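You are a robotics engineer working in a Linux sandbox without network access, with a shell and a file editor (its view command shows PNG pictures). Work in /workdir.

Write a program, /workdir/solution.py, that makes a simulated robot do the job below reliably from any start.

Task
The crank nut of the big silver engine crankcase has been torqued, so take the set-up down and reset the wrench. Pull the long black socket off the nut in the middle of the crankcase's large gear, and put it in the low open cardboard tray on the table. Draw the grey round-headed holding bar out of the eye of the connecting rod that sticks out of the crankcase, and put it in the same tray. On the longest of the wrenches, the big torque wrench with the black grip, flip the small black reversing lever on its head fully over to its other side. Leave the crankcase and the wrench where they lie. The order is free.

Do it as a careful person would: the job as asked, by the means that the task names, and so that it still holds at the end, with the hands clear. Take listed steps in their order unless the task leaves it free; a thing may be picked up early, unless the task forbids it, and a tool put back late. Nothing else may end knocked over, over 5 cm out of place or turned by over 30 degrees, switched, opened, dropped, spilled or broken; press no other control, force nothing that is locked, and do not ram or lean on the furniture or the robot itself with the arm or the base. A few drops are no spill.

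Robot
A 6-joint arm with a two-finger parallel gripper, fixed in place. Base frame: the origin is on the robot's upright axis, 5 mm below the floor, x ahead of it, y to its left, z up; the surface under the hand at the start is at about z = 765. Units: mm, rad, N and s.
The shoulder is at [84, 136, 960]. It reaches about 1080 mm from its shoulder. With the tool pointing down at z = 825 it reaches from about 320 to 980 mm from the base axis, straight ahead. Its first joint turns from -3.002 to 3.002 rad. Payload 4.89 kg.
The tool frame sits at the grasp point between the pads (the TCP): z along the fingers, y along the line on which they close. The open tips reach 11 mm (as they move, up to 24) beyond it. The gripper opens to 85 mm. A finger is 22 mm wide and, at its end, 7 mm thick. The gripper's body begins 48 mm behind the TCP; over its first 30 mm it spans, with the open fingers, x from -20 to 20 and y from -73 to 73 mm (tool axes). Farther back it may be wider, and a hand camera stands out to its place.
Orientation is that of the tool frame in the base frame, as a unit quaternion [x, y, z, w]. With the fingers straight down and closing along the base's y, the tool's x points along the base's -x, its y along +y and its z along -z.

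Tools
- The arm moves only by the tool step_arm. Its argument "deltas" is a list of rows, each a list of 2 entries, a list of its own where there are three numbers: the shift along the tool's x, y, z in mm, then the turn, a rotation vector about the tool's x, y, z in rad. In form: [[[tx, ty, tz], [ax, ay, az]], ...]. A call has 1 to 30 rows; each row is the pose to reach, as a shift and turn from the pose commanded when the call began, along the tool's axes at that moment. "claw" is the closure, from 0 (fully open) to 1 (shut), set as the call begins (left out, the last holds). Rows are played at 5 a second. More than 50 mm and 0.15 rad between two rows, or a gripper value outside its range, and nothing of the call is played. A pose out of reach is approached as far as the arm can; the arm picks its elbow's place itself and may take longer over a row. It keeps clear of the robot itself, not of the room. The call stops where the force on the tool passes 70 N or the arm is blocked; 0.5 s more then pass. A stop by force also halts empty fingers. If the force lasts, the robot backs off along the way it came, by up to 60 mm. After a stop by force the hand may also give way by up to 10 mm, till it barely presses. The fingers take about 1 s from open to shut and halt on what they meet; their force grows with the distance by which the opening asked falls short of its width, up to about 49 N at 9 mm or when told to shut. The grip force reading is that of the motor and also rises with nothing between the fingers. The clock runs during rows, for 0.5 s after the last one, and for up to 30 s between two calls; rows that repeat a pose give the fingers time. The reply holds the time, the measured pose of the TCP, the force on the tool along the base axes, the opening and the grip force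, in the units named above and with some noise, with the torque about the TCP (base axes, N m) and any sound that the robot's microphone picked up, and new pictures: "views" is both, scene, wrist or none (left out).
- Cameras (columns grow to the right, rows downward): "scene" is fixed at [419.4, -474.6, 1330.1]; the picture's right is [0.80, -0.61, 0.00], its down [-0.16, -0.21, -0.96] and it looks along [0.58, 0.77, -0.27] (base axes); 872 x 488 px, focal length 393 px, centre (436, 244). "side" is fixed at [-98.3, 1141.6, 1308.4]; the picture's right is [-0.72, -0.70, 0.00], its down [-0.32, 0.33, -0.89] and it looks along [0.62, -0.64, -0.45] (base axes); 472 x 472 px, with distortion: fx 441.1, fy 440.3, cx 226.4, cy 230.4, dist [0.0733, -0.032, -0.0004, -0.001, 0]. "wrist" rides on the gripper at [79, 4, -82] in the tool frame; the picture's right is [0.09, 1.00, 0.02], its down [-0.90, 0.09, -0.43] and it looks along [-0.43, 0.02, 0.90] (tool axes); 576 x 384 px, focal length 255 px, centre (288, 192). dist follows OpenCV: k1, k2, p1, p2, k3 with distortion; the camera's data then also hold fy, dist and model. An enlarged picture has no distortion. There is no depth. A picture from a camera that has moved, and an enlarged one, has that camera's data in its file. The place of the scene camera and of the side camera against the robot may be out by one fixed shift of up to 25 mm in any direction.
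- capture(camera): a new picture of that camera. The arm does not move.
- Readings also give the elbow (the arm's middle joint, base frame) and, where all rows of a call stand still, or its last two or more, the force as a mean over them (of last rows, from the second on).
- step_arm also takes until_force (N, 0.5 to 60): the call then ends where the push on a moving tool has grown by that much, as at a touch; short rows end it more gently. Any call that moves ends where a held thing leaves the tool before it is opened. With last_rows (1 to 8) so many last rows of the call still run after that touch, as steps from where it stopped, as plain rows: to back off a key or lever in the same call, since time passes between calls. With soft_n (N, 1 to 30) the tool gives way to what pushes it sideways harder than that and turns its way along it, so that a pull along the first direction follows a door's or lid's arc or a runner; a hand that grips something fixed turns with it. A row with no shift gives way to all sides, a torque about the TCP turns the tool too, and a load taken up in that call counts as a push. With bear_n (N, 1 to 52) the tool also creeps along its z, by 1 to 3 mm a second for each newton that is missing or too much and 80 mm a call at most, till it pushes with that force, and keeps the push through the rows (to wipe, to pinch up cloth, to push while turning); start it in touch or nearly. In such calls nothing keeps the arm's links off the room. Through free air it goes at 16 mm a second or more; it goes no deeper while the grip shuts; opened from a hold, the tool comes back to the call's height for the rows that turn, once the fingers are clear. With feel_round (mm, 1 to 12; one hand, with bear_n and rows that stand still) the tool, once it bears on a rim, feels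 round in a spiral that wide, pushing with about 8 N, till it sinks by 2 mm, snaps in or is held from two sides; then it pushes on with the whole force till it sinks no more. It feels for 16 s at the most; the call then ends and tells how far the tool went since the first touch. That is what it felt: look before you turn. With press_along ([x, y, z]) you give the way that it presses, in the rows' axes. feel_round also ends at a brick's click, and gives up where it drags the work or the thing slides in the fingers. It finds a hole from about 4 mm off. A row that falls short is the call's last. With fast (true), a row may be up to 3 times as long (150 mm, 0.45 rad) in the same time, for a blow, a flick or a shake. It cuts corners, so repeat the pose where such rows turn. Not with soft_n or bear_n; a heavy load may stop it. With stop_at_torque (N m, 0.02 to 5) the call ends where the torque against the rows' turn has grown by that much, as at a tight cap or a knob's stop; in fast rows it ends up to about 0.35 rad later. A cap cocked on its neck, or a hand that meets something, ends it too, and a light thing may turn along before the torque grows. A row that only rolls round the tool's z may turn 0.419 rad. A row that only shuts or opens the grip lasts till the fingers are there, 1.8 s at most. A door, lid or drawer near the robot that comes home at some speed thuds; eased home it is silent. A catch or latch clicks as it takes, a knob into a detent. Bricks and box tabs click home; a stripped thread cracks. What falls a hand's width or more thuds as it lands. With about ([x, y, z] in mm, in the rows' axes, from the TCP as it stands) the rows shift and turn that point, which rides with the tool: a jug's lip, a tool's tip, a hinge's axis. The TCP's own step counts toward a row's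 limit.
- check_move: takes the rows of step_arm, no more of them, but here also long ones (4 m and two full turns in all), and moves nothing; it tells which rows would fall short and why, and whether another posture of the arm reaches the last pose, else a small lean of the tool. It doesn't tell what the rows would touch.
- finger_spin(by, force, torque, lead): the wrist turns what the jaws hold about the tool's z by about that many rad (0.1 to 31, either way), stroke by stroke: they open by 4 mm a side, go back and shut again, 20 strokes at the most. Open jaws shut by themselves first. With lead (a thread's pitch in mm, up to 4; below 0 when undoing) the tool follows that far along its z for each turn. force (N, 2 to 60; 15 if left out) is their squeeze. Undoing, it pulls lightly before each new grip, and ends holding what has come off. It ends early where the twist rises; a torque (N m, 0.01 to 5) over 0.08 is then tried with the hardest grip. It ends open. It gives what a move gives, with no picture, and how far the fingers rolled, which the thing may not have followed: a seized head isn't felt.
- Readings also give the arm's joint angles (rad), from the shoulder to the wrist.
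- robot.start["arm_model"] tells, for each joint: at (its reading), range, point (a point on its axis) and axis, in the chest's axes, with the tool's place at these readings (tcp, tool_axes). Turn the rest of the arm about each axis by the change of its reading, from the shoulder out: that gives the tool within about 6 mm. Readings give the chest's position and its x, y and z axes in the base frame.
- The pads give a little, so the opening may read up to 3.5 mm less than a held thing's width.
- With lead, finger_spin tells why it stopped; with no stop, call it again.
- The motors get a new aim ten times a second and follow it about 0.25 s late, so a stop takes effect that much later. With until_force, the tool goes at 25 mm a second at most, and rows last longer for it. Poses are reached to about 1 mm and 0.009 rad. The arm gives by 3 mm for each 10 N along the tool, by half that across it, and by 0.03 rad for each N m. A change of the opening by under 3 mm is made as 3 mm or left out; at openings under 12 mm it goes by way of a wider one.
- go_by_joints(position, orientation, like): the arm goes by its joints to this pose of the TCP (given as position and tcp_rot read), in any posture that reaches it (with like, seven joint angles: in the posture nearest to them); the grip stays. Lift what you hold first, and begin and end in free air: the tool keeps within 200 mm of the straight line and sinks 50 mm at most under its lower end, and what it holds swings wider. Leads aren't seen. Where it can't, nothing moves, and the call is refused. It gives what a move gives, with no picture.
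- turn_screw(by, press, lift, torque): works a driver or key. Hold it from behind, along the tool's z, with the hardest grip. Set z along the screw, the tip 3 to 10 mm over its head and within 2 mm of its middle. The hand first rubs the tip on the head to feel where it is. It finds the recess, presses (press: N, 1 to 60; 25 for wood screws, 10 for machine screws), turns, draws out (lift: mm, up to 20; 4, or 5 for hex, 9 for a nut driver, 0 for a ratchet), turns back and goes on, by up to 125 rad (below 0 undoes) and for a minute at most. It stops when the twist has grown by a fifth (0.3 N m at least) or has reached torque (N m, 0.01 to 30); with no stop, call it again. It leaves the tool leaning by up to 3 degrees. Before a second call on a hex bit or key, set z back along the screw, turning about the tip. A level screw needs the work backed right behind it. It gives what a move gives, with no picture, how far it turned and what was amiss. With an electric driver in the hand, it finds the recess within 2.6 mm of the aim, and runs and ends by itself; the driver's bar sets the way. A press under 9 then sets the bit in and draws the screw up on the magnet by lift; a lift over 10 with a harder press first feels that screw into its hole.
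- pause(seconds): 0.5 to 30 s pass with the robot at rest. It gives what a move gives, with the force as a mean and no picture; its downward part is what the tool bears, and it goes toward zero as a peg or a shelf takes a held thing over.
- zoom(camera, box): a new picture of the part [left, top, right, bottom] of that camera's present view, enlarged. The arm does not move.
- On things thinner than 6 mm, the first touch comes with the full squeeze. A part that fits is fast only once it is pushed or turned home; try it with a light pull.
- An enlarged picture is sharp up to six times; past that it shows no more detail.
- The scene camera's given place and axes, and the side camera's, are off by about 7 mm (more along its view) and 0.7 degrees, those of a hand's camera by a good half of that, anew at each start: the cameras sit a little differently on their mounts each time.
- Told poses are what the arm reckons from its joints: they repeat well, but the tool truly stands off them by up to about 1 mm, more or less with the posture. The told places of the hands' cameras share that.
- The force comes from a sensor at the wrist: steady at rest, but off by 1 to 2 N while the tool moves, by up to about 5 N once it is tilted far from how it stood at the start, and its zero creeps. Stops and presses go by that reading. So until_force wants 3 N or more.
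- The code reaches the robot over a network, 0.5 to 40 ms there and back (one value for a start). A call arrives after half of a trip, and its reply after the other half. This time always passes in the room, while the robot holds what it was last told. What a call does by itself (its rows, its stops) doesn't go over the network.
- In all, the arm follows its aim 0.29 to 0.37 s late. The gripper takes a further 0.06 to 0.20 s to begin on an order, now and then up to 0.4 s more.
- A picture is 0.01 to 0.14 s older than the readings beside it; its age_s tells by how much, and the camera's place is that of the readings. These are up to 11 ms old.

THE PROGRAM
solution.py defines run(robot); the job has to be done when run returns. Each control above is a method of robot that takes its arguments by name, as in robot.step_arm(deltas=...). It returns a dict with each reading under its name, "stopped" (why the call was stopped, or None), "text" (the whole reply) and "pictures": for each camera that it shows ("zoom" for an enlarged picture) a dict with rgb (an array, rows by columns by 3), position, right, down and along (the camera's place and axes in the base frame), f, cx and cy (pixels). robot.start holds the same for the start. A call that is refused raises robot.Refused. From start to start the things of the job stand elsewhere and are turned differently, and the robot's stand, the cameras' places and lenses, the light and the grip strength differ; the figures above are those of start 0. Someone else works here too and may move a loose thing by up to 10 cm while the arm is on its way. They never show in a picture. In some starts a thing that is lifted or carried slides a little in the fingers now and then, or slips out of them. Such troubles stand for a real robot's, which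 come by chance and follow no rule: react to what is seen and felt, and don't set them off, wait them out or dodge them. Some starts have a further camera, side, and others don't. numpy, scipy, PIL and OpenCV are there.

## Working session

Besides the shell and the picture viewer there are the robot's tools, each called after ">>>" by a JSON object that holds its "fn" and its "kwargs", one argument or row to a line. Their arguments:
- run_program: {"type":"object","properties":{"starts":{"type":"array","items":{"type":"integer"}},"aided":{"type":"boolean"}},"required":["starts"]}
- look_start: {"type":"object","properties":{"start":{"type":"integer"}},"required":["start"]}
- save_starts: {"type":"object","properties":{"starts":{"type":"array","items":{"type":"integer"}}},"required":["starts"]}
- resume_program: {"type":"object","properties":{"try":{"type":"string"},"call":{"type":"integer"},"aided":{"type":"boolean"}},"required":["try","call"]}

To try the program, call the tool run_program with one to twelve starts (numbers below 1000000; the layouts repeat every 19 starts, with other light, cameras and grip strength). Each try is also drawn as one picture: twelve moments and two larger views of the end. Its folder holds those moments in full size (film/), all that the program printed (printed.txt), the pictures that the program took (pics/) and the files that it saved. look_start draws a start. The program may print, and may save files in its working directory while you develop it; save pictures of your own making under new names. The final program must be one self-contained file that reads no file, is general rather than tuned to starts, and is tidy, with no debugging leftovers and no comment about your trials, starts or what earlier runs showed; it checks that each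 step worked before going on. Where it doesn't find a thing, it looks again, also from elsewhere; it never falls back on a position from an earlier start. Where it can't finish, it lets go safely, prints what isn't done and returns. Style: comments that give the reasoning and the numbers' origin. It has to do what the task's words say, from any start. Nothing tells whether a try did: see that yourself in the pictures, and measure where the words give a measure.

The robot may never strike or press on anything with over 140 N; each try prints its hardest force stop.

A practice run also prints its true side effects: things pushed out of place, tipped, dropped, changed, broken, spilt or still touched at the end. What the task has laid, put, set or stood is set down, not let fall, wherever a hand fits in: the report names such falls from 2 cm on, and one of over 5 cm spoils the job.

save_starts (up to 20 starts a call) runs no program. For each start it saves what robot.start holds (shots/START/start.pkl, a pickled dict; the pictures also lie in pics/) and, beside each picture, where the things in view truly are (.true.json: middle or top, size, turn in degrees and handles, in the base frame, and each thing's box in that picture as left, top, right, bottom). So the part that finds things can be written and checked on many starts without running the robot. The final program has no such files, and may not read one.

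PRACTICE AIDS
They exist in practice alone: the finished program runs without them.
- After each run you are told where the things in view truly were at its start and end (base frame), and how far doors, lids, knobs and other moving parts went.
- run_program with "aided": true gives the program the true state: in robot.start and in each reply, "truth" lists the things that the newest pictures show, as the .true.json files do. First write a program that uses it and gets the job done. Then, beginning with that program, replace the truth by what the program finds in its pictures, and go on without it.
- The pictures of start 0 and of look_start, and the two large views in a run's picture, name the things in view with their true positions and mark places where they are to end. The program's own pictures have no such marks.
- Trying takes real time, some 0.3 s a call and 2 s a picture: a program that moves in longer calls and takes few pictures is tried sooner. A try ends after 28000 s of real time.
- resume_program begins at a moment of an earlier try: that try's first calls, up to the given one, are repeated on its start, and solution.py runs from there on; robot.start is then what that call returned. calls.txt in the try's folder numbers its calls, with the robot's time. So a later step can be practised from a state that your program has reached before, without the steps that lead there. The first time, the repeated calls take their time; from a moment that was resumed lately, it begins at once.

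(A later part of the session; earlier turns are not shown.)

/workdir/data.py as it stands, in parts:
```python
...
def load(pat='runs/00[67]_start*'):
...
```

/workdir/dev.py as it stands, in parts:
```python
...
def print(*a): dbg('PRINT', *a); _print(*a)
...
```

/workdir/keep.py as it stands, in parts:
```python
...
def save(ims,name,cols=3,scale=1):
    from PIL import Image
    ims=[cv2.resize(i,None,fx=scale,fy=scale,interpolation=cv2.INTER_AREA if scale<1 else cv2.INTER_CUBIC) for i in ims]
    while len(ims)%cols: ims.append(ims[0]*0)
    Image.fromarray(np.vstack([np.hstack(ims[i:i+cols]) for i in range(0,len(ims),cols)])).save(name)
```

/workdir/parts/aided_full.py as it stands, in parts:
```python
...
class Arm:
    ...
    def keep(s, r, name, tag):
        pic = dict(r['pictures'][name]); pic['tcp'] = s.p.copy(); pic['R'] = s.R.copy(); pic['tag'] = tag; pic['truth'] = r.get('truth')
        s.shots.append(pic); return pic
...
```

```bash
cd /workdir && for s in 481516 30014; do echo == $s; grep -n -A32 -m1 "^check case" runs/031_start$s/log.txt | grep -v TRUE | cut -c1-200; done; python - <<'E'
import json,glob
for f in sorted(glob.glob('shots/*/pics/*.true.json')):
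    d=json.load(open(f))
    things=d if isinstance(d,list) else d.get('things',d)
    x=[t for t in things if t['name']=='crank nut']
    if x: print(x); break
import pickle
for data,*_ in pickle.load(open('runs/031_start30014/keep.pkl','rb')):
    x=[t for t in data.get('truth') or [] if t['name'] in('crank nut','crankshaft')]
    if len(x)==2: print(x); break
E
ls runs/030_start481516/pics; sed -n 25,45p runs/030_start481516/calls.txt | cut -c1-250
```

```text
== 481516
44:check case 0.51 [ 0.82 -0.59  0.    0.  ]
45-  #30 t=45.0 n=5 {'claw': 0.3529411764705882} [692.0, 268.1, 1040.2] F [2.2, 0.0, -0.9] w 55.30 g 0.00 
46-spot at 24.00 -42.00 1.00
47-  #31 t=49.9 n=21 {'until_force': 8} [751.8, 243.7, 969.5] F [2.2, 0.3, -1.3] w 55.30 g 0.00 
48-   NUT {'deep socket': (-105.0, 153, [759.0, 241.0, 952.0])}
49-  #32 t=52.3 n=5 {'claw': 1.0} [751.7, 243.5, 969.5] F [2.0, 0.2, -1.0] w 35.60 g 82.30 
51-   NUT {'deep socket': (-105.0, 153, [734.0, 251.0, 1006.0])}
52-  #33 t=55.5 n=13 {'until_force': 55} [726.7, 253.3, 1023.3] F [2.3, 0.3, -3.9] w 35.60 g 82.40 
54-   NUT {'deep socket': (-105.0, 153, [700.0, 265.0, 1077.0])}
55-  #34 t=57.0 n=4 {} [693.0, 267.8, 1094.7] F [2.3, 0.2, -3.9] w 35.60 g 82.20 
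56-   NUT {'deep socket': (-105.0, 153, [700.0, 265.0, 1078.0]), 'crank nut': (-105.0, 27, [773.0, 234.0, 922.0])}
57-aim lean 0.00 [0.37 0.93 0.  ] [0.37 0.93 0.  ]
59-   NUT {'deep socket': (2.0, 162, [311.0, 761.0, 1163.0])}
60-  #37 t=61.8 n=21 {} [317.6, 761.9, 1180.7] F [-0.3, 0.2, -0.9] w 35.30 g 79.30 
61-tray 0.63 [371.53 792.94 752.11   0.13   0.97]
62-spot at 24.00 -42.00 1.00
64-   NUT {'deep socket': (35.0, 179, [404.0, 805.0, 1073.0])}
65-  #39 t=65.2 n=6 {} [404.4, 809.5, 1092.3] F [-0.2, 0.5, -0.7] w 32.80 g 85.00 
67-   NUT {'deep socket': (35.0, 179, [409.0, 818.0, 867.0])}
68-  #40 t=67.5 n=8 {} [409.8, 822.5, 886.0] F [0.2, 0.7, -0.6] w 32.80 g 85.50 
70-   NUT {'deep socket': (34.0, 179, [410.0, 818.0, 795.0])}
71-  #41 t=72.5 n=30 {'until_force': 3.5} [410.2, 822.5, 813.6] F [0.4, 0.5, -0.4] w 32.80 g 85.10 ["stopped in row 22: the force on the tool changed by as much as was asked; the commanded pose now li
72-H 57.49 60
73-   NUT {'deep socket': (33.0, 180, [409.0, 818.0, 794.0])}
74-  #42 t=74.5 n=5 {'claw': 0.43529411764705883} [410.3, 822.5, 813.5] F [0.1, 0.3, 2.3] w 48.40 g 0.00 
75-  #43 t=75.9 n=4 {} [412.2, 806.5, 871.4] F [0.2, 0.9, 1.2] w 48.40 g 0.10 
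76-  #44 t=78.4 n=9 {} [411.7, 806.1, 1092.1] F [-0.1, 0.7, 1.2] w 48.40 g 0.10 
== 30014
51:check case 0.48 [ 0.99 -0.08  0.    0.  ]
52-  #36 t=53.1 n=5 {'claw': 0.3529411764705882} [515.3, 633.9, 1049.9] F [1.6, -0.1, 0.6] w 55.20 g 0.00 
53-spot at 24.00 -42.00 1.00
54-  #37 t=58.0 n=21 {'until_force': 8} [576.9, 647.4, 979.0] F [1.4, -0.9, 0.9] w 55.20 g 0.00 
55-  #38 t=60.1 n=5 {'claw': 1.0} [576.7, 647.5, 979.1] F [1.5, -0.7, 0.9] w 35.70 g 39.10 
57-   NUT {'deep socket': (-69.0, 152, [560.0, 644.0, 1016.0])}
58-  #39 t=63.3 n=13 {'until_force': 55} [551.1, 641.9, 1032.2] F [2.0, -0.4, -2.6] w 35.70 g 39.10 
60-   NUT {'deep socket': (-69.0, 152, [525.0, 635.0, 1087.0])}
61-  #40 t=64.7 n=4 {} [515.5, 633.0, 1103.8] F [1.1, 0.0, -1.9] w 35.70 g 39.60 
62-   NUT {'deep socket': (-69.0, 152, [525.0, 635.0, 1087.0]), 'crank nut': (-69.0, 27, [602.0, 654.0, 933.0])}
63-aim lean 0.00 [0.1  0.99 0.  ] [0.1  0.99 0.  ]
65-   NUT {'deep socket': (19.0, 161, [76.0, 533.0, 1166.0])}
66-  #43 t=68.8 n=17 {} [82.0, 537.1, 1184.5] F [0.0, 0.1, -1.9] w 34.90 g 38.50 
67-tray 0.54 [117.29 580.64 762.23   0.67   1.02]
68-spot at 24.00 -42.00 1.00
70-   NUT {'deep socket': (54.0, 179, [135.0, 627.0, 1083.0])}
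71-  #45 t=72.1 n=9 {} [135.0, 626.5, 1102.3] F [-0.3, -1.3, -1.0] w 34.90 g 38.70 
72-   NUT {}
73-  #46 t=74.3 n=8 {} [135.0, 625.5, 896.2] F [0.2, -0.4, -0.8] w 32.80 g 38.40 
74-  #47 t=79.1 n=30 {'until_force': 3.5} [135.2, 625.6, 826.2] F [0.5, -0.4, -1.0] w 32.80 g 39.00 ["stopped in row 21: the force on the tool changed by as much as was asked; the commanded pose now l
75-H 59.97 60
76-  #48 t=81.1 n=5 {'claw': 0.43529411764705883} [135.2, 625.7, 826.1] F [0.4, -0.4, 1.2] w 48.30 g 0.00 
77-  #49 t=82.3 n=3 {} [144.6, 613.8, 884.0] F [0.3, -0.9, 0.6] w 48.30 g 0.00 
79-   NUT {'deep socket': (69.0, 180, [135.0, 626.0, 805.0])}
80-  #50 t=84.7 n=9 {} [144.8, 612.8, 1102.0] F [-0.7, -0.6, 1.1] w 48.30 g 0.00 
81-aim lean 0.00 [0.1 1.  0. ] [0.1 1.  0. ]
82-  #52 t=87.3 n=10 {} [116.5, 537.9, 1179.8] F [0.0, 0.0, 0.1] w 48.30 g 0.00 
83-tray 0.59 [118.25 579.22 762.23   0.67   1.02]
[{'name': 'crank nut', 'centre': [602.0, 654.0, 933.0], 'size': [28.0, 24.0, 9.0], 'yaw': -69.0, 'tilt': 27, 'foot_top_z': [922.0, 943.0]}, {'name': 'crankshaft', 'centre': [628.0, 660.0, 878.0], 'moves': 'turns', 'axis': [-0.43, -0.11, 0.89], 'pivot': [606.0, 655.0, 923.0], 'now': -0.2, 'shut_open': [0.0, 360.0]}]
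000_scene.json
000_scene.png
000_side.json
000_side.png
000_wrist.json
000_wrist.png
003_wrist.json
003_wrist.png
007_zoom.json
007_zoom.png
010_zoom.json
010_zoom.png
016_zoom.json
016_zoom.png
020_zoom.json
020_zoom.png
024_wrist.json
024_wrist.png
028_wrist.json
028_wrist.png
032_zoom.json
032_zoom.png
036_zoom.json
036_zoom.png
047_zoom.json
047_zoom.png
059_zoom.json
059_zoom.png
063_zoom.json
063_zoom.png
075_zoom.json
075_zoom.png
089_zoom.json
089_zoom.png
094_wrist.json
094_wrist.png
098_zoom.json
098_zoom.png
102_zoom.json
102_zoom.png
118_zoom.json
118_zoom.png
25 36.9 s step_arm
26 36.9 s zoom
27 41.7 s step_arm
28 42.9 s step_arm
29 42.9 s zoom
30 45.0 s step_arm
31 49.8 s step_arm
32 52.3 s step_arm
33 55.7 s step_arm
34 57.1 s step_arm
35 57.1 s check_move
36 62.0 s step_arm
37 62.0 s zoom
38 64.8 s step_arm
39 67.0 s step_arm
40 71.2 s step_arm
41 73.2 s step_arm
42 74.6 s step_arm
43 76.9 s step_arm
44 76.9 s check_move
45 78.9 s step_arm
```

```bash
cd /workdir && cat > solution.py <<'E'
def show(r):
    print(r['gripper_width'], r['grasp_force'], r['wrist_force'], r['wrist_torque'], [(t['name'], t.get('yaw'), t.get('now')) for t in r.get('truth') or [] if t['name'] in ('crank nut', 'deep socket', 'crankshaft')])
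def run(robot):
    show(robot.start)
    r = robot.step_arm(deltas=[[[0,0,0],[0,0,0]]], views='both'); show(r)
E
```

```text
(no output)
```

>>> {"fn": "resume_program", "kwargs": {
  "try": "030_start481516",
  "call": 32,
  "aided": true
}}

```text
start 481516: the program ran to its end; ended at 53 s after 1 calls; force stops 0; side effects: deep socket is still touched; picture: runs/032_start481516/film.png
truly, at the start (base frame, mm): deep socket middle [758.0, 240.0, 952.0], turned -105.0 degrees; card tray top [368.0, 790.0, 755.0], turned -173.0 degrees; crank holding bar middle [762.0, 137.0, 890.0], turned -108.0 degrees; lube cap middle [526.0, 173.0, 843.0], turned 59.0 degrees; large starter gear middle [780.0, 231.0, 908.0], turned to 0.0 degrees (shut 0.0, open 360.0); assembly lube bottle middle [526.0, 173.0, 798.0], turned 59.0 degrees; connecting rod middle [772.0, 169.0, 868.0], turned to -12.3 degrees (shut 0.0, open 360.0); large torque wrench setting grip middle [574.0, 106.0, 770.0], turned to 0.0 degrees (shut 0.0, open 270.0); small idler gear middle [837.0, 258.0, 928.0], turned to -0.0 degrees (shut 0.0, open 360.0); crankshaft middle [798.0, 224.0, 867.0], turned to -0.2 degrees (shut 0.0, open 360.0); cam chain middle [730.0, 137.0, 800.0], turned to -3.1 degrees (shut -100.0, open 100.0); cam chain middle [751.0, 136.0, 810.0], turned to -5.5 degrees (shut -100.0, open 100.0); cam chain middle [775.0, 135.0, 821.0], turned to 1.4 degrees (shut -100.0, open 100.0); cam chain middle [801.0, 134.0, 834.0], turned to -1.5 degrees (shut -100.0, open 100.0); chain tensioner guide middle [827.0, 88.0, 866.0], turned to -0.0 degrees (shut 0.0, open 12.0); bottle cap middle [894.0, 38.0, 940.0], turned -31.0 degrees
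truly, at the end (base frame, mm): deep socket middle [759.0, 241.0, 952.0], turned -105.0 degrees; card tray top [368.0, 790.0, 755.0], turned -173.0 degrees; crank holding bar middle [762.0, 137.0, 890.0], turned -109.0 degrees; large starter gear middle [780.0, 231.0, 908.0], turned to 0.0 degrees (shut 0.0, open 360.0); small idler gear middle [837.0, 258.0, 928.0], turned to -0.0 degrees (shut 0.0, open 360.0); crankshaft middle [798.0, 224.0, 867.0], turned to -0.2 degrees (shut 0.0, open 360.0); connecting rod middle [772.0, 169.0, 868.0], turned to -12.3 degrees (shut 0.0, open 360.0); engine crankcase middle [840.0, 369.0, 845.0], turned -105.0 degrees; cam chain middle [801.0, 134.0, 834.0], turned to -1.5 degrees (shut -100.0, open 100.0); cam chain middle [775.0, 135.0, 821.0], turned to 1.4 degrees (shut -100.0, open 100.0); cam chain middle [751.0, 136.0, 810.0], turned to -5.5 degrees (shut -100.0, open 100.0); cam chain middle [730.0, 137.0, 800.0], turned to -3.1 degrees (shut -100.0, open 100.0); chain tensioner guide middle [827.0, 88.0, 866.0], turned to -0.0 degrees (shut 0.0, open 12.0); large torque wrench middle [672.0, 328.0, 766.0], turned -114.0 degrees; stubby inspection lamp middle [870.0, 156.0, 771.0], turned 156.0 degrees; bottle cap middle [894.0, 38.0, 940.0], turned -31.0 degrees
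truly, parts that move: large starter gear turns from 0 (shut) to 360 (open) degrees: 0 at the start, 0 to 0 on the way, 0 at the end; connecting rod turns from 0 (shut) to 360 (open) degrees: -12.3 at the start, -12.3 to -12.3 on the way, -12.3 at the end; large torque wrench setting grip turns from 0 (shut) to 270 (open) degrees: 0 at the start, 0 to 0 on the way, 0 at the end; small idler gear turns from 0 (shut) to 360 (open) degrees: -0 at the start, -0 to -0 on the way, -0 at the end; crankshaft turns from 0 (shut) to 360 (open) degrees: -0.2 at the start, -0.2 to -0.2 on the way, -0.2 at the end; cam chain turns from -100 (shut) to 100 (open) degrees: -3.1 at the start, -3.1 to -3.1 on the way, -3.1 at the end; cam chain turns from -100 (shut) to 100 (open) degrees: -5.5 at the start, -5.5 to -5.5 on the way, -5.5 at the end; cam chain turns from -100 (shut) to 100 (open) degrees: 1.4 at the start, 1.4 to 1.4 on the way, 1.4 at the end
35.6 81.5 [1.7, -0.1, -1.2] [-0.02, 0.12, -0.1] [('deep socket', -105.0, None), ('crankshaft', None, -0.2)]
35.6 81.0 [1.6, 0.1, -1.1] [-0.04, 0.14, -0.11] [('deep socket', -105.0, None), ('crankshaft', None, -0.2)]
```

>>> {"fn": "resume_program", "kwargs": {
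  "try": "030_start481516",
  "call": 34,
  "aided": true
}}

```text
start 481516: the program ran to its end; ended at 58 s after 1 calls; force stops 0; side effects: deep socket is still touched; picture: runs/033_start481516/film.png
truly, at the start (base frame, mm): deep socket middle [758.0, 240.0, 952.0], turned -105.0 degrees; card tray top [368.0, 790.0, 755.0], turned -173.0 degrees; crank holding bar middle [762.0, 137.0, 890.0], turned -108.0 degrees; lube cap middle [526.0, 173.0, 843.0], turned 59.0 degrees; large starter gear middle [780.0, 231.0, 908.0], turned to 0.0 degrees (shut 0.0, open 360.0); assembly lube bottle middle [526.0, 173.0, 798.0], turned 59.0 degrees; connecting rod middle [772.0, 169.0, 868.0], turned to -12.3 degrees (shut 0.0, open 360.0); large torque wrench setting grip middle [574.0, 106.0, 770.0], turned to 0.0 degrees (shut 0.0, open 270.0); small idler gear middle [837.0, 258.0, 928.0], turned to -0.0 degrees (shut 0.0, open 360.0); crankshaft middle [798.0, 224.0, 867.0], turned to -0.2 degrees (shut 0.0, open 360.0); cam chain middle [730.0, 137.0, 800.0], turned to -3.1 degrees (shut -100.0, open 100.0); cam chain middle [751.0, 136.0, 810.0], turned to -5.5 degrees (shut -100.0, open 100.0); cam chain middle [775.0, 135.0, 821.0], turned to 1.4 degrees (shut -100.0, open 100.0); cam chain middle [801.0, 134.0, 834.0], turned to -1.5 degrees (shut -100.0, open 100.0); chain tensioner guide middle [827.0, 88.0, 866.0], turned to -0.0 degrees (shut 0.0, open 12.0); bottle cap middle [894.0, 38.0, 940.0], turned -31.0 degrees
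truly, at the end (base frame, mm): deep socket middle [699.0, 265.0, 1076.0], turned -102.0 degrees; card tray top [368.0, 790.0, 755.0], turned -173.0 degrees; crank holding bar middle [762.0, 137.0, 890.0], turned -109.0 degrees; crank nut middle [773.0, 234.0, 922.0], turned -105.0 degrees; large starter gear middle [780.0, 231.0, 908.0], turned to 0.0 degrees (shut 0.0, open 360.0); small idler gear middle [837.0, 258.0, 928.0], turned to -0.0 degrees (shut 0.0, open 360.0); crankshaft middle [798.0, 224.0, 867.0], turned to -0.2 degrees (shut 0.0, open 360.0); connecting rod middle [772.0, 169.0, 868.0], turned to -12.3 degrees (shut 0.0, open 360.0); engine crankcase middle [840.0, 369.0, 845.0], turned -105.0 degrees; cam chain middle [801.0, 134.0, 834.0], turned to -1.5 degrees (shut -100.0, open 100.0); lube cap middle [526.0, 173.0, 843.0], turned 59.0 degrees; cam chain middle [775.0, 135.0, 821.0], turned to 1.4 degrees (shut -100.0, open 100.0); cam chain middle [751.0, 136.0, 810.0], turned to -5.5 degrees (shut -100.0, open 100.0); chain tensioner guide middle [827.0, 88.0, 866.0], turned to -0.0 degrees (shut 0.0, open 12.0); cam chain middle [730.0, 137.0, 800.0], turned to -3.1 degrees (shut -100.0, open 100.0); large torque wrench middle [672.0, 328.0, 766.0], turned -114.0 degrees
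truly, parts that move: large starter gear turns from 0 (shut) to 360 (open) degrees: 0 at the start, 0 to 0 on the way, 0 at the end; connecting rod turns from 0 (shut) to 360 (open) degrees: -12.3 at the start, -12.3 to -12.3 on the way, -12.3 at the end; large torque wrench setting grip turns from 0 (shut) to 270 (open) degrees: 0 at the start, 0 to 0 on the way, 0 at the end; small idler gear turns from 0 (shut) to 360 (open) degrees: -0 at the start, -0 to -0 on the way, -0 at the end; crankshaft turns from 0 (shut) to 360 (open) degrees: -0.2 at the start, -0.2 to -0.2 on the way, -0.2 at the end; cam chain turns from -100 (shut) to 100 (open) degrees: -3.1 at the start, -3.1 to -3.1 on the way, -3.1 at the end; cam chain turns from -100 (shut) to 100 (open) degrees: -5.5 at the start, -5.5 to -5.5 on the way, -5.5 at the end; cam chain turns from -100 (shut) to 100 (open) degrees: 1.4 at the start, 1.4 to 1.4 on the way, 1.4 at the end
35.3 78.5 [2.2, 0.3, -4.1] [-0.05, 0.1, -0.11] [('deep socket', -102.0, None), ('crankshaft', None, -0.2)]
35.3 79.1 [2.1, 0.1, -3.8] [-0.01, 0.11, -0.08] [('deep socket', -102.0, None), ('crank nut', -105.0, None), ('crankshaft', None, -0.2)]
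```

```bash
cd /workdir && cp parts/final_v1.py solution.py
```

```text
(no output)
```

```bash
cd /workdir && sed -n 45,95p runs/030_start481516/calls.txt | tr '\n' ';'; python - <<'E'
from PIL import Image
import glob
fs=['runs/030_start481516/pics/%s.png'%n for n in ('063_zoom','094_wrist')]+['runs/030_start30019/pics/'+f.split('/')[-1] for f in []]
import os
print(sorted(os.listdir('runs/030_start30019/pics'))[1::2]); print(sorted(os.listdir('runs/030_start481516/film')))
E
cat > solution.py <<'E'
def run(robot):
    r = robot.capture(camera='wrist'); r2 = robot.capture(camera='scene')
    print([(t['name'], t.get('yaw'), t.get('tilt'), t.get('centre'), t.get('now')) for t in r['truth'] + r2['truth'] if t['name'] in ('crank nut', 'crankshaft')])
E
```

```text
45 78.9 s step_arm;46 78.9 s zoom;47 85.4 s step_arm;48 86.8 s step_arm;49 86.9 s zoom;50 88.7 s step_arm;51 93.4 s step_arm;52 95.8 s step_arm;53 99.2 s step_arm;54 100.7 s step_arm;55 101.9 s step_arm;56 101.9 s check_move;57 106.9 s step_arm;58 106.9 s zoom;59 110.0 s step_arm;60 112.3 s step_arm;61 116.8 s step_arm;62 118.5 s step_arm;63 123.1 s step_arm;64 125.1 s step_arm;65 126.6 s step_arm;66 129.2 s step_arm;67 129.2 s check_move;68 131.3 s step_arm;69 131.3 s zoom;70 135.3 s step_arm;71 135.3 s check_move;72 140.2 s step_arm;73 140.2 s capture;74 144.1 s check_move;75 148.7 s step_arm;76 148.7 s zoom;77 150.2 s step_arm;78 154.3 s step_arm;79 156.5 s step_arm;80 156.5 s zoom;81 159.2 s step_arm;82 160.7 s step_arm;83 164.4 s step_arm;84 165.4 s step_arm;85 167.4 s step_arm;86 173.9 s step_arm;87 175.7 s step_arm;88 176.9 s step_arm;89 179.3 s step_arm;90 181.8 s step_arm;91 181.8 s check_move;92 184.2 s step_arm;93 184.2 s zoom;['000_scene.png', '000_side.png', '000_wrist.png', '003_wrist.png', '007_zoom.png',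 '010_zoom.png', '016_zoom.png', '020_zoom.png', '024_wrist.png', '028_wrist.png', '032_zoom.png', '036_zoom.png', '047_zoom.png', '059_zoom.png', '063_zoom.png', '075_zoom.png', '089_zoom.png', '094_wrist.png', '098_zoom.png', '102_zoom.png', '118_zoom.png']
['00_0s.png', '01_12s.png', '02_30s.png', '03_43s.png', '04_56s.png', '05_73s.png', '06_85s.png', '07_107s.png', '08_123s.png', '09_140s.png', '10_174s.png', '11_184s.png']
```

View /workdir/runs/030_start481516/pics/063_zoom.png

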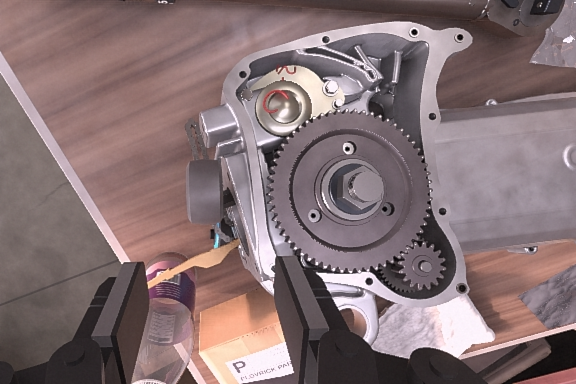

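>>> {"fn": "resume_program", "kwargs": {
  "try": "030_start481516",
  "call": 49,
  "aided": true
}}

```text
start 481516: the program ran to its end; ended at 88 s after 2 calls; force stops 0; side effects: none; picture: runs/034_start481516/film.png
truly, at the start (base frame, mm): deep socket middle [758.0, 240.0, 952.0], turned -105.0 degrees; card tray top [368.0, 790.0, 755.0], turned -173.0 degrees; crank holding bar middle [762.0, 137.0, 890.0], turned -108.0 degrees; lube cap middle [526.0, 173.0, 843.0], turned 59.0 degrees; large starter gear middle [780.0, 231.0, 908.0], turned to 0.0 degrees (shut 0.0, open 360.0); assembly lube bottle middle [526.0, 173.0, 798.0], turned 59.0 degrees; connecting rod middle [772.0, 169.0, 868.0], turned to -12.3 degrees (shut 0.0, open 360.0); large torque wrench setting grip middle [574.0, 106.0, 770.0], turned to 0.0 degrees (shut 0.0, open 270.0); small idler gear middle [837.0, 258.0, 928.0], turned to -0.0 degrees (shut 0.0, open 360.0); crankshaft middle [798.0, 224.0, 867.0], turned to -0.2 degrees (shut 0.0, open 360.0); cam chain middle [730.0, 137.0, 800.0], turned to -3.1 degrees (shut -100.0, open 100.0); cam chain middle [751.0, 136.0, 810.0], turned to -5.5 degrees (shut -100.0, open 100.0); cam chain middle [775.0, 135.0, 821.0], turned to 1.4 degrees (shut -100.0, open 100.0); cam chain middle [801.0, 134.0, 834.0], turned to -1.5 degrees (shut -100.0, open 100.0); chain tensioner guide middle [827.0, 88.0, 866.0], turned to -0.0 degrees (shut 0.0, open 12.0); bottle cap middle [894.0, 38.0, 940.0], turned -31.0 degrees
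truly, at the end (base frame, mm): deep socket middle [409.0, 818.0, 794.0], turned 36.0 degrees; card tray top [368.0, 790.0, 755.0], turned -173.0 degrees; crank holding bar middle [762.0, 137.0, 890.0], turned -109.0 degrees; large torque wrench reversing lever middle [718.0, 439.0, 778.0], turned to -0.0 degrees (shut 0.0, open 50.0); crank nut middle [773.0, 234.0, 922.0], turned -105.0 degrees; large starter gear middle [780.0, 231.0, 908.0], turned to 0.0 degrees (shut 0.0, open 360.0); connecting rod middle [772.0, 169.0, 868.0], turned to -12.3 degrees (shut 0.0, open 360.0); small idler gear middle [837.0, 258.0, 928.0], turned to -0.0 degrees (shut 0.0, open 360.0); crankshaft middle [798.0, 224.0, 867.0], turned to -0.2 degrees (shut 0.0, open 360.0); chain tensioner guide middle [827.0, 88.0, 866.0], turned to -0.0 degrees (shut 0.0, open 12.0); cam chain middle [801.0, 134.0, 834.0], turned to -1.5 degrees (shut -100.0, open 100.0); cam chain middle [775.0, 135.0, 821.0], turned to 1.4 degrees (shut -100.0, open 100.0); bottle cap middle [894.0, 38.0, 940.0], turned -31.0 degrees; cam chain middle [751.0, 136.0, 810.0], turned to -5.5 degrees (shut -100.0, open 100.0); cam chain middle [730.0, 137.0, 800.0], turned to -3.1 degrees (shut -100.0, open 100.0); iced tea bottle middle [894.0, 38.0, 849.0], turned -31.0 degrees
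truly, parts that move: large starter gear turns from 0 (shut) to 360 (open) degrees: 0 at the start, 0 to 0 on the way, 0 at the end; connecting rod turns from 0 (shut) to 360 (open) degrees: -12.3 at the start, -12.3 to -12.3 on the way, -12.3 at the end; large torque wrench setting grip turns from 0 (shut) to 270 (open) degrees: 0 at the start, 0 to 0 on the way, 0 at the end; small idler gear turns from 0 (shut) to 360 (open) degrees: -0 at the start, -0 to -0 on the way, -0 at the end; crankshaft turns from 0 (shut) to 360 (open) degrees: -0.2 at the start, -0.2 to -0.2 on the way, -0.2 at the end; cam chain turns from -100 (shut) to 100 (open) degrees: -3.1 at the start, -3.1 to -3.1 on the way, -3.1 at the end; cam chain turns from -100 (shut) to 100 (open) degrees: -5.5 at the start, -5.5 to -5.5 on the way, -5.5 at the end; cam chain turns from -100 (shut) to 100 (open) degrees: 1.4 at the start, 1.4 to 1.4 on the way, 1.4 at the end
[('crank nut', -105.0, 27, [773.0, 234.0, 922.0], None), ('crankshaft', None, None, [798.0, 224.0, 867.0], -0.2), ('crank nut', -105.0, 27, [773.0, 234.0, 922.0], None), ('crankshaft', None, None, [798.0, 224.0, 867.0], -0.2)]
```

```bash
cd /workdir && cp solution.py peek.py; cp parts/final_v1.py solution.py; python - <<'E'
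import json,numpy as np,cv2
from PIL import Image
rows=[]
for run in ('030_start481516','030_start30019'):
    row=[]
    for n in ('063_zoom','094_wrist'):
        j=json.load(open(f'runs/{run}/pics/{n}.json')); im=np.array(Image.open(f'runs/{run}/pics/{n}.png').convert('RGB'))
        d=np.array([773,234,926])-j['position']; z=d@j['along']; u=j['cx']+j['f']*(d@j['right'])/z; v=j['cy']+j['f']*(d@j['down'])/z
        r=int(45*j['f']/z); row.append(cv2.resize(cv2.getRectSubPix(im,(2*r,2*r),(u,v)),(360,360),interpolation=cv2.INTER_CUBIC))
    rows.append(np.hstack(row))
Image.fromarray(np.vstack(rows)).save('v/nut.png')
E
```

```text
(no output)
```

View /workdir/v/nut.png

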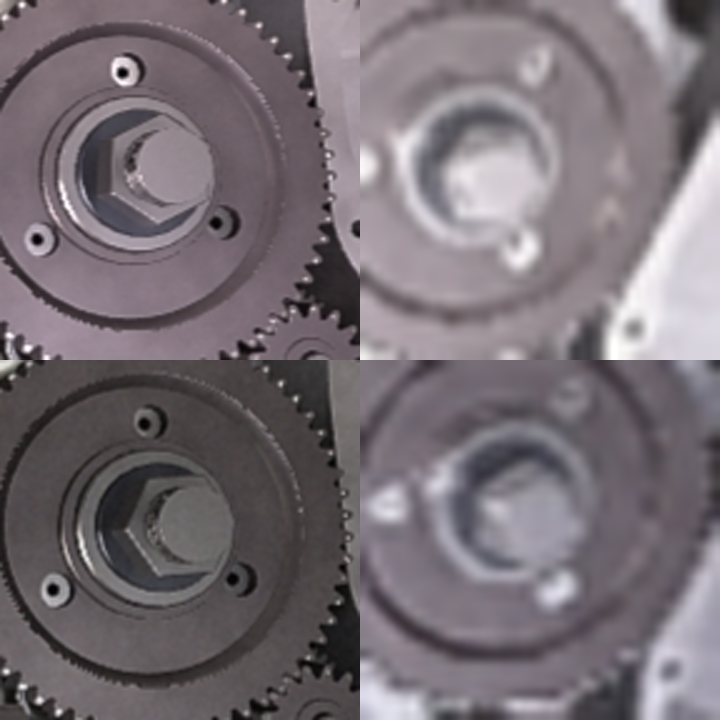

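```bash
cd /workdir && wc -l src/*.py && cat build.sh
```

```text
  314 src/a_base.py
  116 src/b_parts.py
  174 src/c_arm.py
  304 src/d_bench.py
  289 src/e_job.py
   34 src/z_dev.py
 1231 total
#!/bin/bash
# build.sh dev [extra file] | final
cd /workdir
if [ "$1" = final ]; then cat src/[a-y]_*.py | grep -v '#DBG' > solution.py
else cat src/[a-y]_*.py src/z_dev.py $2 > solution.py; fi
cat src/[a-y]_*.py src/z_dev.py > dev.py
python -c "import solution" && wc -l solution.py
```

```bash
cd /workdir && cat src/e_job.py
```

```text
# ----------------------------------------------------------------------------------- the job

LEAN = 0.26      # the fingers point this much away from the robot, which adds 60 mm to its reach
DRAW = 140       # a part is drawn out so far, which takes it clear of everything round its seat
BAR_REACH = 105  # from the TCP to the bar's tip, when it is held by its head

# How to take a part, and what follows for putting it down: it then hangs so far under the TCP,
# and comes to rest over this span ahead of it. tip_first: it has to be laid over after it touches.
Grasp = namedtuple("Grasp", "part tcp tool width way_out hang span tip_first")


def leaning(ahead, up=UP, lean=LEAN):
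    """The tool pointing down and a little ahead, closing sideways, with the camera behind it."""
    return frame(ahead * np.tan(lean) - up, -ahead)


class Job:
    """The three steps. Each can be begun anew after a setback, and returns once it is seen to be done."""

    def __init__(self, robot):
        self.arm = Arm(robot)
        self.bench = Bench(self.arm)
        self.upset = False          # there has been a setback since the hand was last known to be clear
        self.seats_known = False
        self.senses = [1, -1]       # the two ways round to come over a fallen part
        self.grasp = None           # of the part that was taken last
        self.place = None           # where that part is to go
        self.sag = 0                # how far it may have slid down in the fingers
        self.taken = set()          # the parts that have been in the hand
        self.laid = {}              # where it has put them down
        self.stowed = {}            # sightings of those that lie in the tray
        self.ahead = None           # the tray's axis along which parts are laid
        self.lever_goal = None

    def stow(self, part):
        """Bring a part into the tray, from wherever it is."""
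        if not self.arm.holding:
            grasp = self.locate(part)
            if grasp is None:
                return
            # Nothing is taken without a place for it. The tray may be moved meanwhile, so it is chosen twice.
            self.place = self.choose_place(grasp)
            self.take(grasp)
        self.look_into_tray()
        self.place = self.choose_place(self.grasp)
        self.put_down()
        self.look_into_tray()
        if part not in self.stowed:
            raise Setback(f"the {part} does not show in the tray")

    def look_into_tray(self):
        self.bench.find_tray()
        loose = self.taken - {self.grasp.part} if self.arm.holding else self.taken
        seen = {part: self.bench.in_tray(part, self.laid.get(part)) for part in loose}
        self.stowed = {part: sighting for part, sighting in seen.items() if sighting}

    def locate(self, part):
        """Find a part, bring the open hand over it and give the grasp; None if it can stay where it is."""
        bench = self.bench
        if not self.seats_known:
            bench.find_crankcase()
            self.seats_known = True
            self.look_into_tray()
        sighting = self.stowed.get(part)
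        # A part that has only fallen into the tray may lie on the other one or in its way. It is laid
        # properly, unless it is so near a wall that a finger could catch the tray.
        if sighting and (part in self.laid or bench.tray_room(sighting.pose[:3]) < sighting.rest.width / 2 + 18):
            return None
        if not sighting and part not in bench.seated:
            sighting = bench.find_fallen(part)
        if sighting:
            return self.over_fallen(part, sighting)
        # A part that was seen in its seat and now shows nowhere may just have turned there, and is felt for.
        if part not in bench.seats:
            raise Setback(f"the {part} is nowhere to be seen")
        return self.over_seat(part)

    def over_seat(self, part):
        bench = self.bench
        seat = bench.origin + bench.axes @ bench.seats[part]
        if part == SOCKET:
            # The pads then cover the socket's upper half.
            uphill, _, axis = bench.axes.T
            grasp = Grasp(part, seat - axis * 18, leaning(uphill, axis), SOCKET_WIDTH, way_out=axis,
                          hang=SOCKET_LENGTH - 18, span=(-17, 17), tip_first=False)
        else:
            # From straight above, flat on the head's sides, with the tips short of the rod. The bar then
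            # hangs about 45 degrees ahead; laid over, it needs its own length and a finger's half width.
            facing = bench.axes @ BAR_FACING
            down = frame(facing, -UP)[:, 0]
            grasp = Grasp(part, seat - down * 12, frame(down, np.cross(down, facing)), BAR_HEAD_WIDTH,
                          way_out=bench.axes @ BAR_AXIS, hang=85, span=(-48, 78), tip_first=True)
        bench.go_over(grasp.tcp - grasp.tool[:, 2] * 95, grasp.tool)
        bench.check_crankcase()
        self.arm.grip(grasp.width + 20)
        return grasp

    def over_fallen(self, part, sighting):
        _, pose, rest = sighting
        axis, away = heading(pose[3]), (pose[:3] - self.bench.origin) * [1, 1, 0]
        # Close by the crankcase the hand leans aside from it. The camera's side needs room, too:
        # if the reach allows, it is turned away from the crankcase first, and the other way next time.
        aside = np.cross(axis, np.cross(unit(away), axis)) * (0.35 if distance(away, 0) < 180 else 0)
        self.senses.reverse()
        for sense in np.multiply(self.senses, np.copysign(1, axis @ away)):
            tool = leaning(axis * sense, unit(UP + aside))
            # The fingertips end 5 mm under the part's middle.
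            tcp = pose[:3] - tool[:, 2] * (fingertip(rest.width) - 5)
            if self.arm.reaches(tcp + UP * DRAW, tool):
                break
        else:
            raise Setback(f"the {part} lies out of reach")
        self.arm.grip(rest.width + 13)
        if self.bench.go_over(tcp - tool[:, 2] * 90, tool, step=5, until_force=8):
            raise Setback(f"the hand met something on its way to the {part}")
        span = np.sort(np.multiply(rest.span, sense)) + 5
        hang = tcp[2] - pose[2] + rest.height
        return Grasp(part, tcp, tool, rest.width, way_out=UP, hang=hang, span=span, tip_first=False)

    def take(self, grasp):
        arm, part = self.arm, grasp.part
        arm.line(grasp.tcp, grasp.tool, step=5, until_force=8)
        if distance(arm.tcp, grasp.tcp) > 6:
            raise Setback(f"the hand met something on its way to the {part}")
        self.taken.add(part)
        arm.grip(0)
        if abs(arm.opening - grasp.width) > 4:
            raise Setback(f"the fingers missed the {part}")
        self.grasp, arm.holding = grasp, True
        self.sag = 35       # less than the tray's depth, so that its rim is not taken for its floor
        self.stowed.pop(part, None)
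        self.laid.pop(part, None)
        # A tight fit takes up to 49 N. Both parts are free after 60 mm.
        if arm.line(arm.tcp + grasp.way_out * 60, step=5, until_force=55):
            arm.release(grasp.width + 20)
            raise Setback(f"the {part} is stuck")
        arm.line(arm.tcp + grasp.way_out * (DRAW - 60))

    def choose_place(self, grasp):
        """Where on the tray's floor, and with the tool how, to put a part down."""
        arm, bench = self.arm, self.bench
        middle = bench.tray[:3] + UP * TRAY_FLOOR
        out = arm.outward(middle) if self.ahead is None else self.ahead
        self.ahead = ahead = max((heading(bench.tray[3] + k * TAU / 4) for k in range(4)), key=lambda d: d @ out)
        side = np.cross(UP, ahead)
        # The tray may jut over the table's edge, so the socket, being first, goes to the crankcase's
        # side. Standing, it also goes ahead, where the hand that lays the bar does not come.
        wish = middle + side * np.sign(side @ (bench.origin - middle)) * (42 if grasp.part == SOCKET else -30)
        wish += ahead * (25 if np.ptp(grasp.span) < 40 else 0)
        centres = middle + grid(range(-66, 67, 6), range(-66, 67, 6)) @ np.array([ahead, side, UP])
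        prints = centres[:, None] + np.outer(np.linspace(-0.5, 0.5, 7) * np.ptp(grasp.span), ahead)
        # The opening fingers take 42 mm to either side, and their linkage 55 more than the other part's 17.
        cramped = np.maximum(15 - bench.tray_room(prints).min(axis=1), 42 - bench.tray_room(centres)).clip(0) * 2
        for other in self.stowed.values():
            points = placed(grid(np.linspace(*other.rest.span, 7), [0]), other.pose)[0]
            cramped += (72 - distance(prints[:, :, None, :2], points[:, :2]).min(axis=(1, 2))).clip(0)
        cost = 5 * cramped + distance(centres, wish)
        for centre in centres[np.argsort(cost)]:
            spot = centre - ahead * np.mean(grasp.span)
            # Leaning 0.1 further, a socket still rights itself.
            for tool in (leaning(ahead), turn(np.cross(arm.outward(spot), UP) * 0.1) @ leaning(ahead)):
                if arm.reaches(spot + UP * (grasp.hang + 70), tool):
                    dbg('spot at', (centre - middle) @ ahead, (centre - middle) @ side, cost.min())  #DBG
                    return spot, tool
        raise Setback("the tray is out of reach")

    def put_down(self):
        """Lower the part in the hand until it touches the tray's floor, and let go."""
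        arm, grasp = self.arm, self.grasp
        spot, tool = self.place
        # Feeling begins high enough for a part that has slid down in the fingers, or meets the rim.
        self.bench.go_over(spot + UP * (grasp.hang + 70), tool)
        touched = arm.line(spot + UP * 10, tool, step=3.7, until_force=3.5)
        dbg('H', arm.tcp[2] - spot[2], grasp.hang)  #DBG
        if not touched or arm.tcp[2] - spot[2] > grasp.hang + self.sag:
            # If it is the same after a new look at the tray, it was not the rim but the part that had slid.
            self.sag = 60
            raise Setback("the part did not come down on the tray's floor")
        if grasp.tip_first:
            self.lay_over(spot + self.ahead * grasp.span[1], tool)
        self.laid[grasp.part] = spot + self.ahead * np.mean(grasp.span)
        arm.release(max(40, grasp.width + 13))

    def lay_over(self, tip, tool):
        """In a light grip the bar swivels between the pads while its head is lowered round its tip."""
        arm = self.arm
        # The height of the touch tells how steeply the bar hangs. The TCP rides 15 mm over its axis.
        height = arm.tcp[2] - tip[2] - 15
        radius = max(BAR_REACH, height)
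        arc = [tip + UP * 15 + radius * (UP * np.cos(slope) - self.ahead * np.sin(slope))
               for slope in np.linspace(np.arccos(height / radius), 1.65, 26)]
        # The tip of a bar that has sagged is first lifted to its place, or the head would end at the wall.
        if distance(arm.tcp, arc[0]) > 8:
            arm.line(arm.tcp + UP * 8, tool)
            arm.line(arc[0] + UP * 8, tool, step=5, until_force=5)
            arm.line(arc[0], tool, step=2, until_force=5)
        arm.grip(BAR_HEAD_WIDTH - 2)
        touched = arm.play([(point, tool) for point in arc[1:]], until_force=16)
        dbg('H', arm.tcp[2] - tip[2])  #DBG
        # With its head on the floor, the bar holds the TCP 33 mm up, and 15 more if it has slid.
        if not touched or arm.tcp[2] - tip[2] > 53:
            raise Setback("the bar's head did not come down")

    def flip_lever(self):
        """Pinch the lever at its pivot and roll it over to its other stop."""
        arm, bench = self.arm, self.bench
        bench.rise()
        arm.grip(FULL_OPENING)
        bench.find_head()
        if self.lever_goal is None:
            self.lever_goal = -np.copysign(LEVER_STOP, bench.lever)
        along = heading(bench.head[3] + np.pi + bench.lever)
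        tool = frame(-UP, along)
        # 3 mm from the pivot the lever is widest, and the fingers clear the square drive.
        bench.go_over(bench.head[:3] + along * 3 + UP * 110, tool)
        TAG[0] = 'head_near'  #DBG
        picture = arm.picture(bench.head[:3], 45)
        head = HEAD.fit([picture, bench.head_picture], bench.head, (0.5, 0.5, 1.5, 0.01), 0.5)[1]
        dbg('near', HEAD.score([picture], head, 0.5)[0], head - bench.head)  #DBG
        if HEAD.score([picture], head, 0.5)[0] < 0.3:
            raise Setback("the wrench has been moved")
        pivot = head[:3]
        arm.grip(16)
        on_face = pivot + along * 3 + UP * fingertip(16)
        arm.line(on_face + UP * 20, tool)
        touched = arm.line(on_face - UP * 8, tool, step=1.5, until_force=4)
        dbg('H', arm.tcp[2] - on_face[2])  #DBG
        if not touched or arm.tcp[2] > on_face[2] + 8:
            raise Setback("the fingers did not come down on the wrench's head")
        arm.line(arm.tcp + UP * 1.2, tool)
        arm.grip(4)
        if not 5 < arm.opening < 10:
            raise Setback("the fingers missed the lever")
        # Turning 2.5 degrees too far takes up the give of pads and arm, so the lever meets its stop.
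        swing = self.lever_goal + np.copysign(np.radians(2.5), self.lever_goal) - bench.lever
        turns = [turn(UP * angle) for angle in np.linspace(0, swing, 30)[1:]]
        arm.play([(pivot + t @ (arm.tcp - pivot), t @ arm.tool) for t in turns], stop_at_torque=1.2)
        arm.grip(16)
        bench.rise()
        arm.grip(FULL_OPENING)
        bench.find_head()
        # Pictures give the lever's angle to within 2 degrees.
        if bench.lever * np.sign(self.lever_goal) < LEVER_STOP - np.radians(3):
            raise Setback("the lever is not at its stop")

    def collect(self):
        """After a setback: come to rest, get clear, and trust nothing that was seen before."""
        arm = self.arm
        arm.settle()
        # Fingers that hold no part may still have caught something, and must not drag it along.
        arm.grip(0 if arm.holding else min(FULL_OPENING, arm.opening + 10))
        self.bench.rise()
        if not arm.holding:
            arm.grip(FULL_OPENING)
        self.seats_known = self.upset = False

    def let_go(self):
        """Set a part that is still in the hand down at the place that was chosen for it last."""
        if self.arm.holding:
            self.put_down()
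        self.bench.rise()

    def attempt(self, step, *arguments):
        """Try a step up to five times; True if it worked."""
        for _ in range(5):
            try:
                if self.upset:
                    self.collect()
                step(*arguments)
                return True
            except (Setback, self.arm.robot.Refused) as trouble:
                print(f"Setback: {trouble}.")
                self.upset = True
        return False


def run(robot):
    job = Job(robot)
    for part in (SOCKET, BAR):
        if not job.arm.holding and not job.attempt(job.stow, part):
            job.attempt(job.let_go)
    undone = [f"the {part} is not seen in the tray" for part in (SOCKET, BAR) if part not in job.stowed]
    if job.arm.holding or not job.attempt(job.flip_lever):
        job.attempt(job.let_go)
        undone.append("the reversing lever is not seen at its other stop")
    if undone:
        print(f"Not done: {'; '.join(undone)}.")
    else:
        print("Done: socket and bar are in the tray, and the lever is over.")
```

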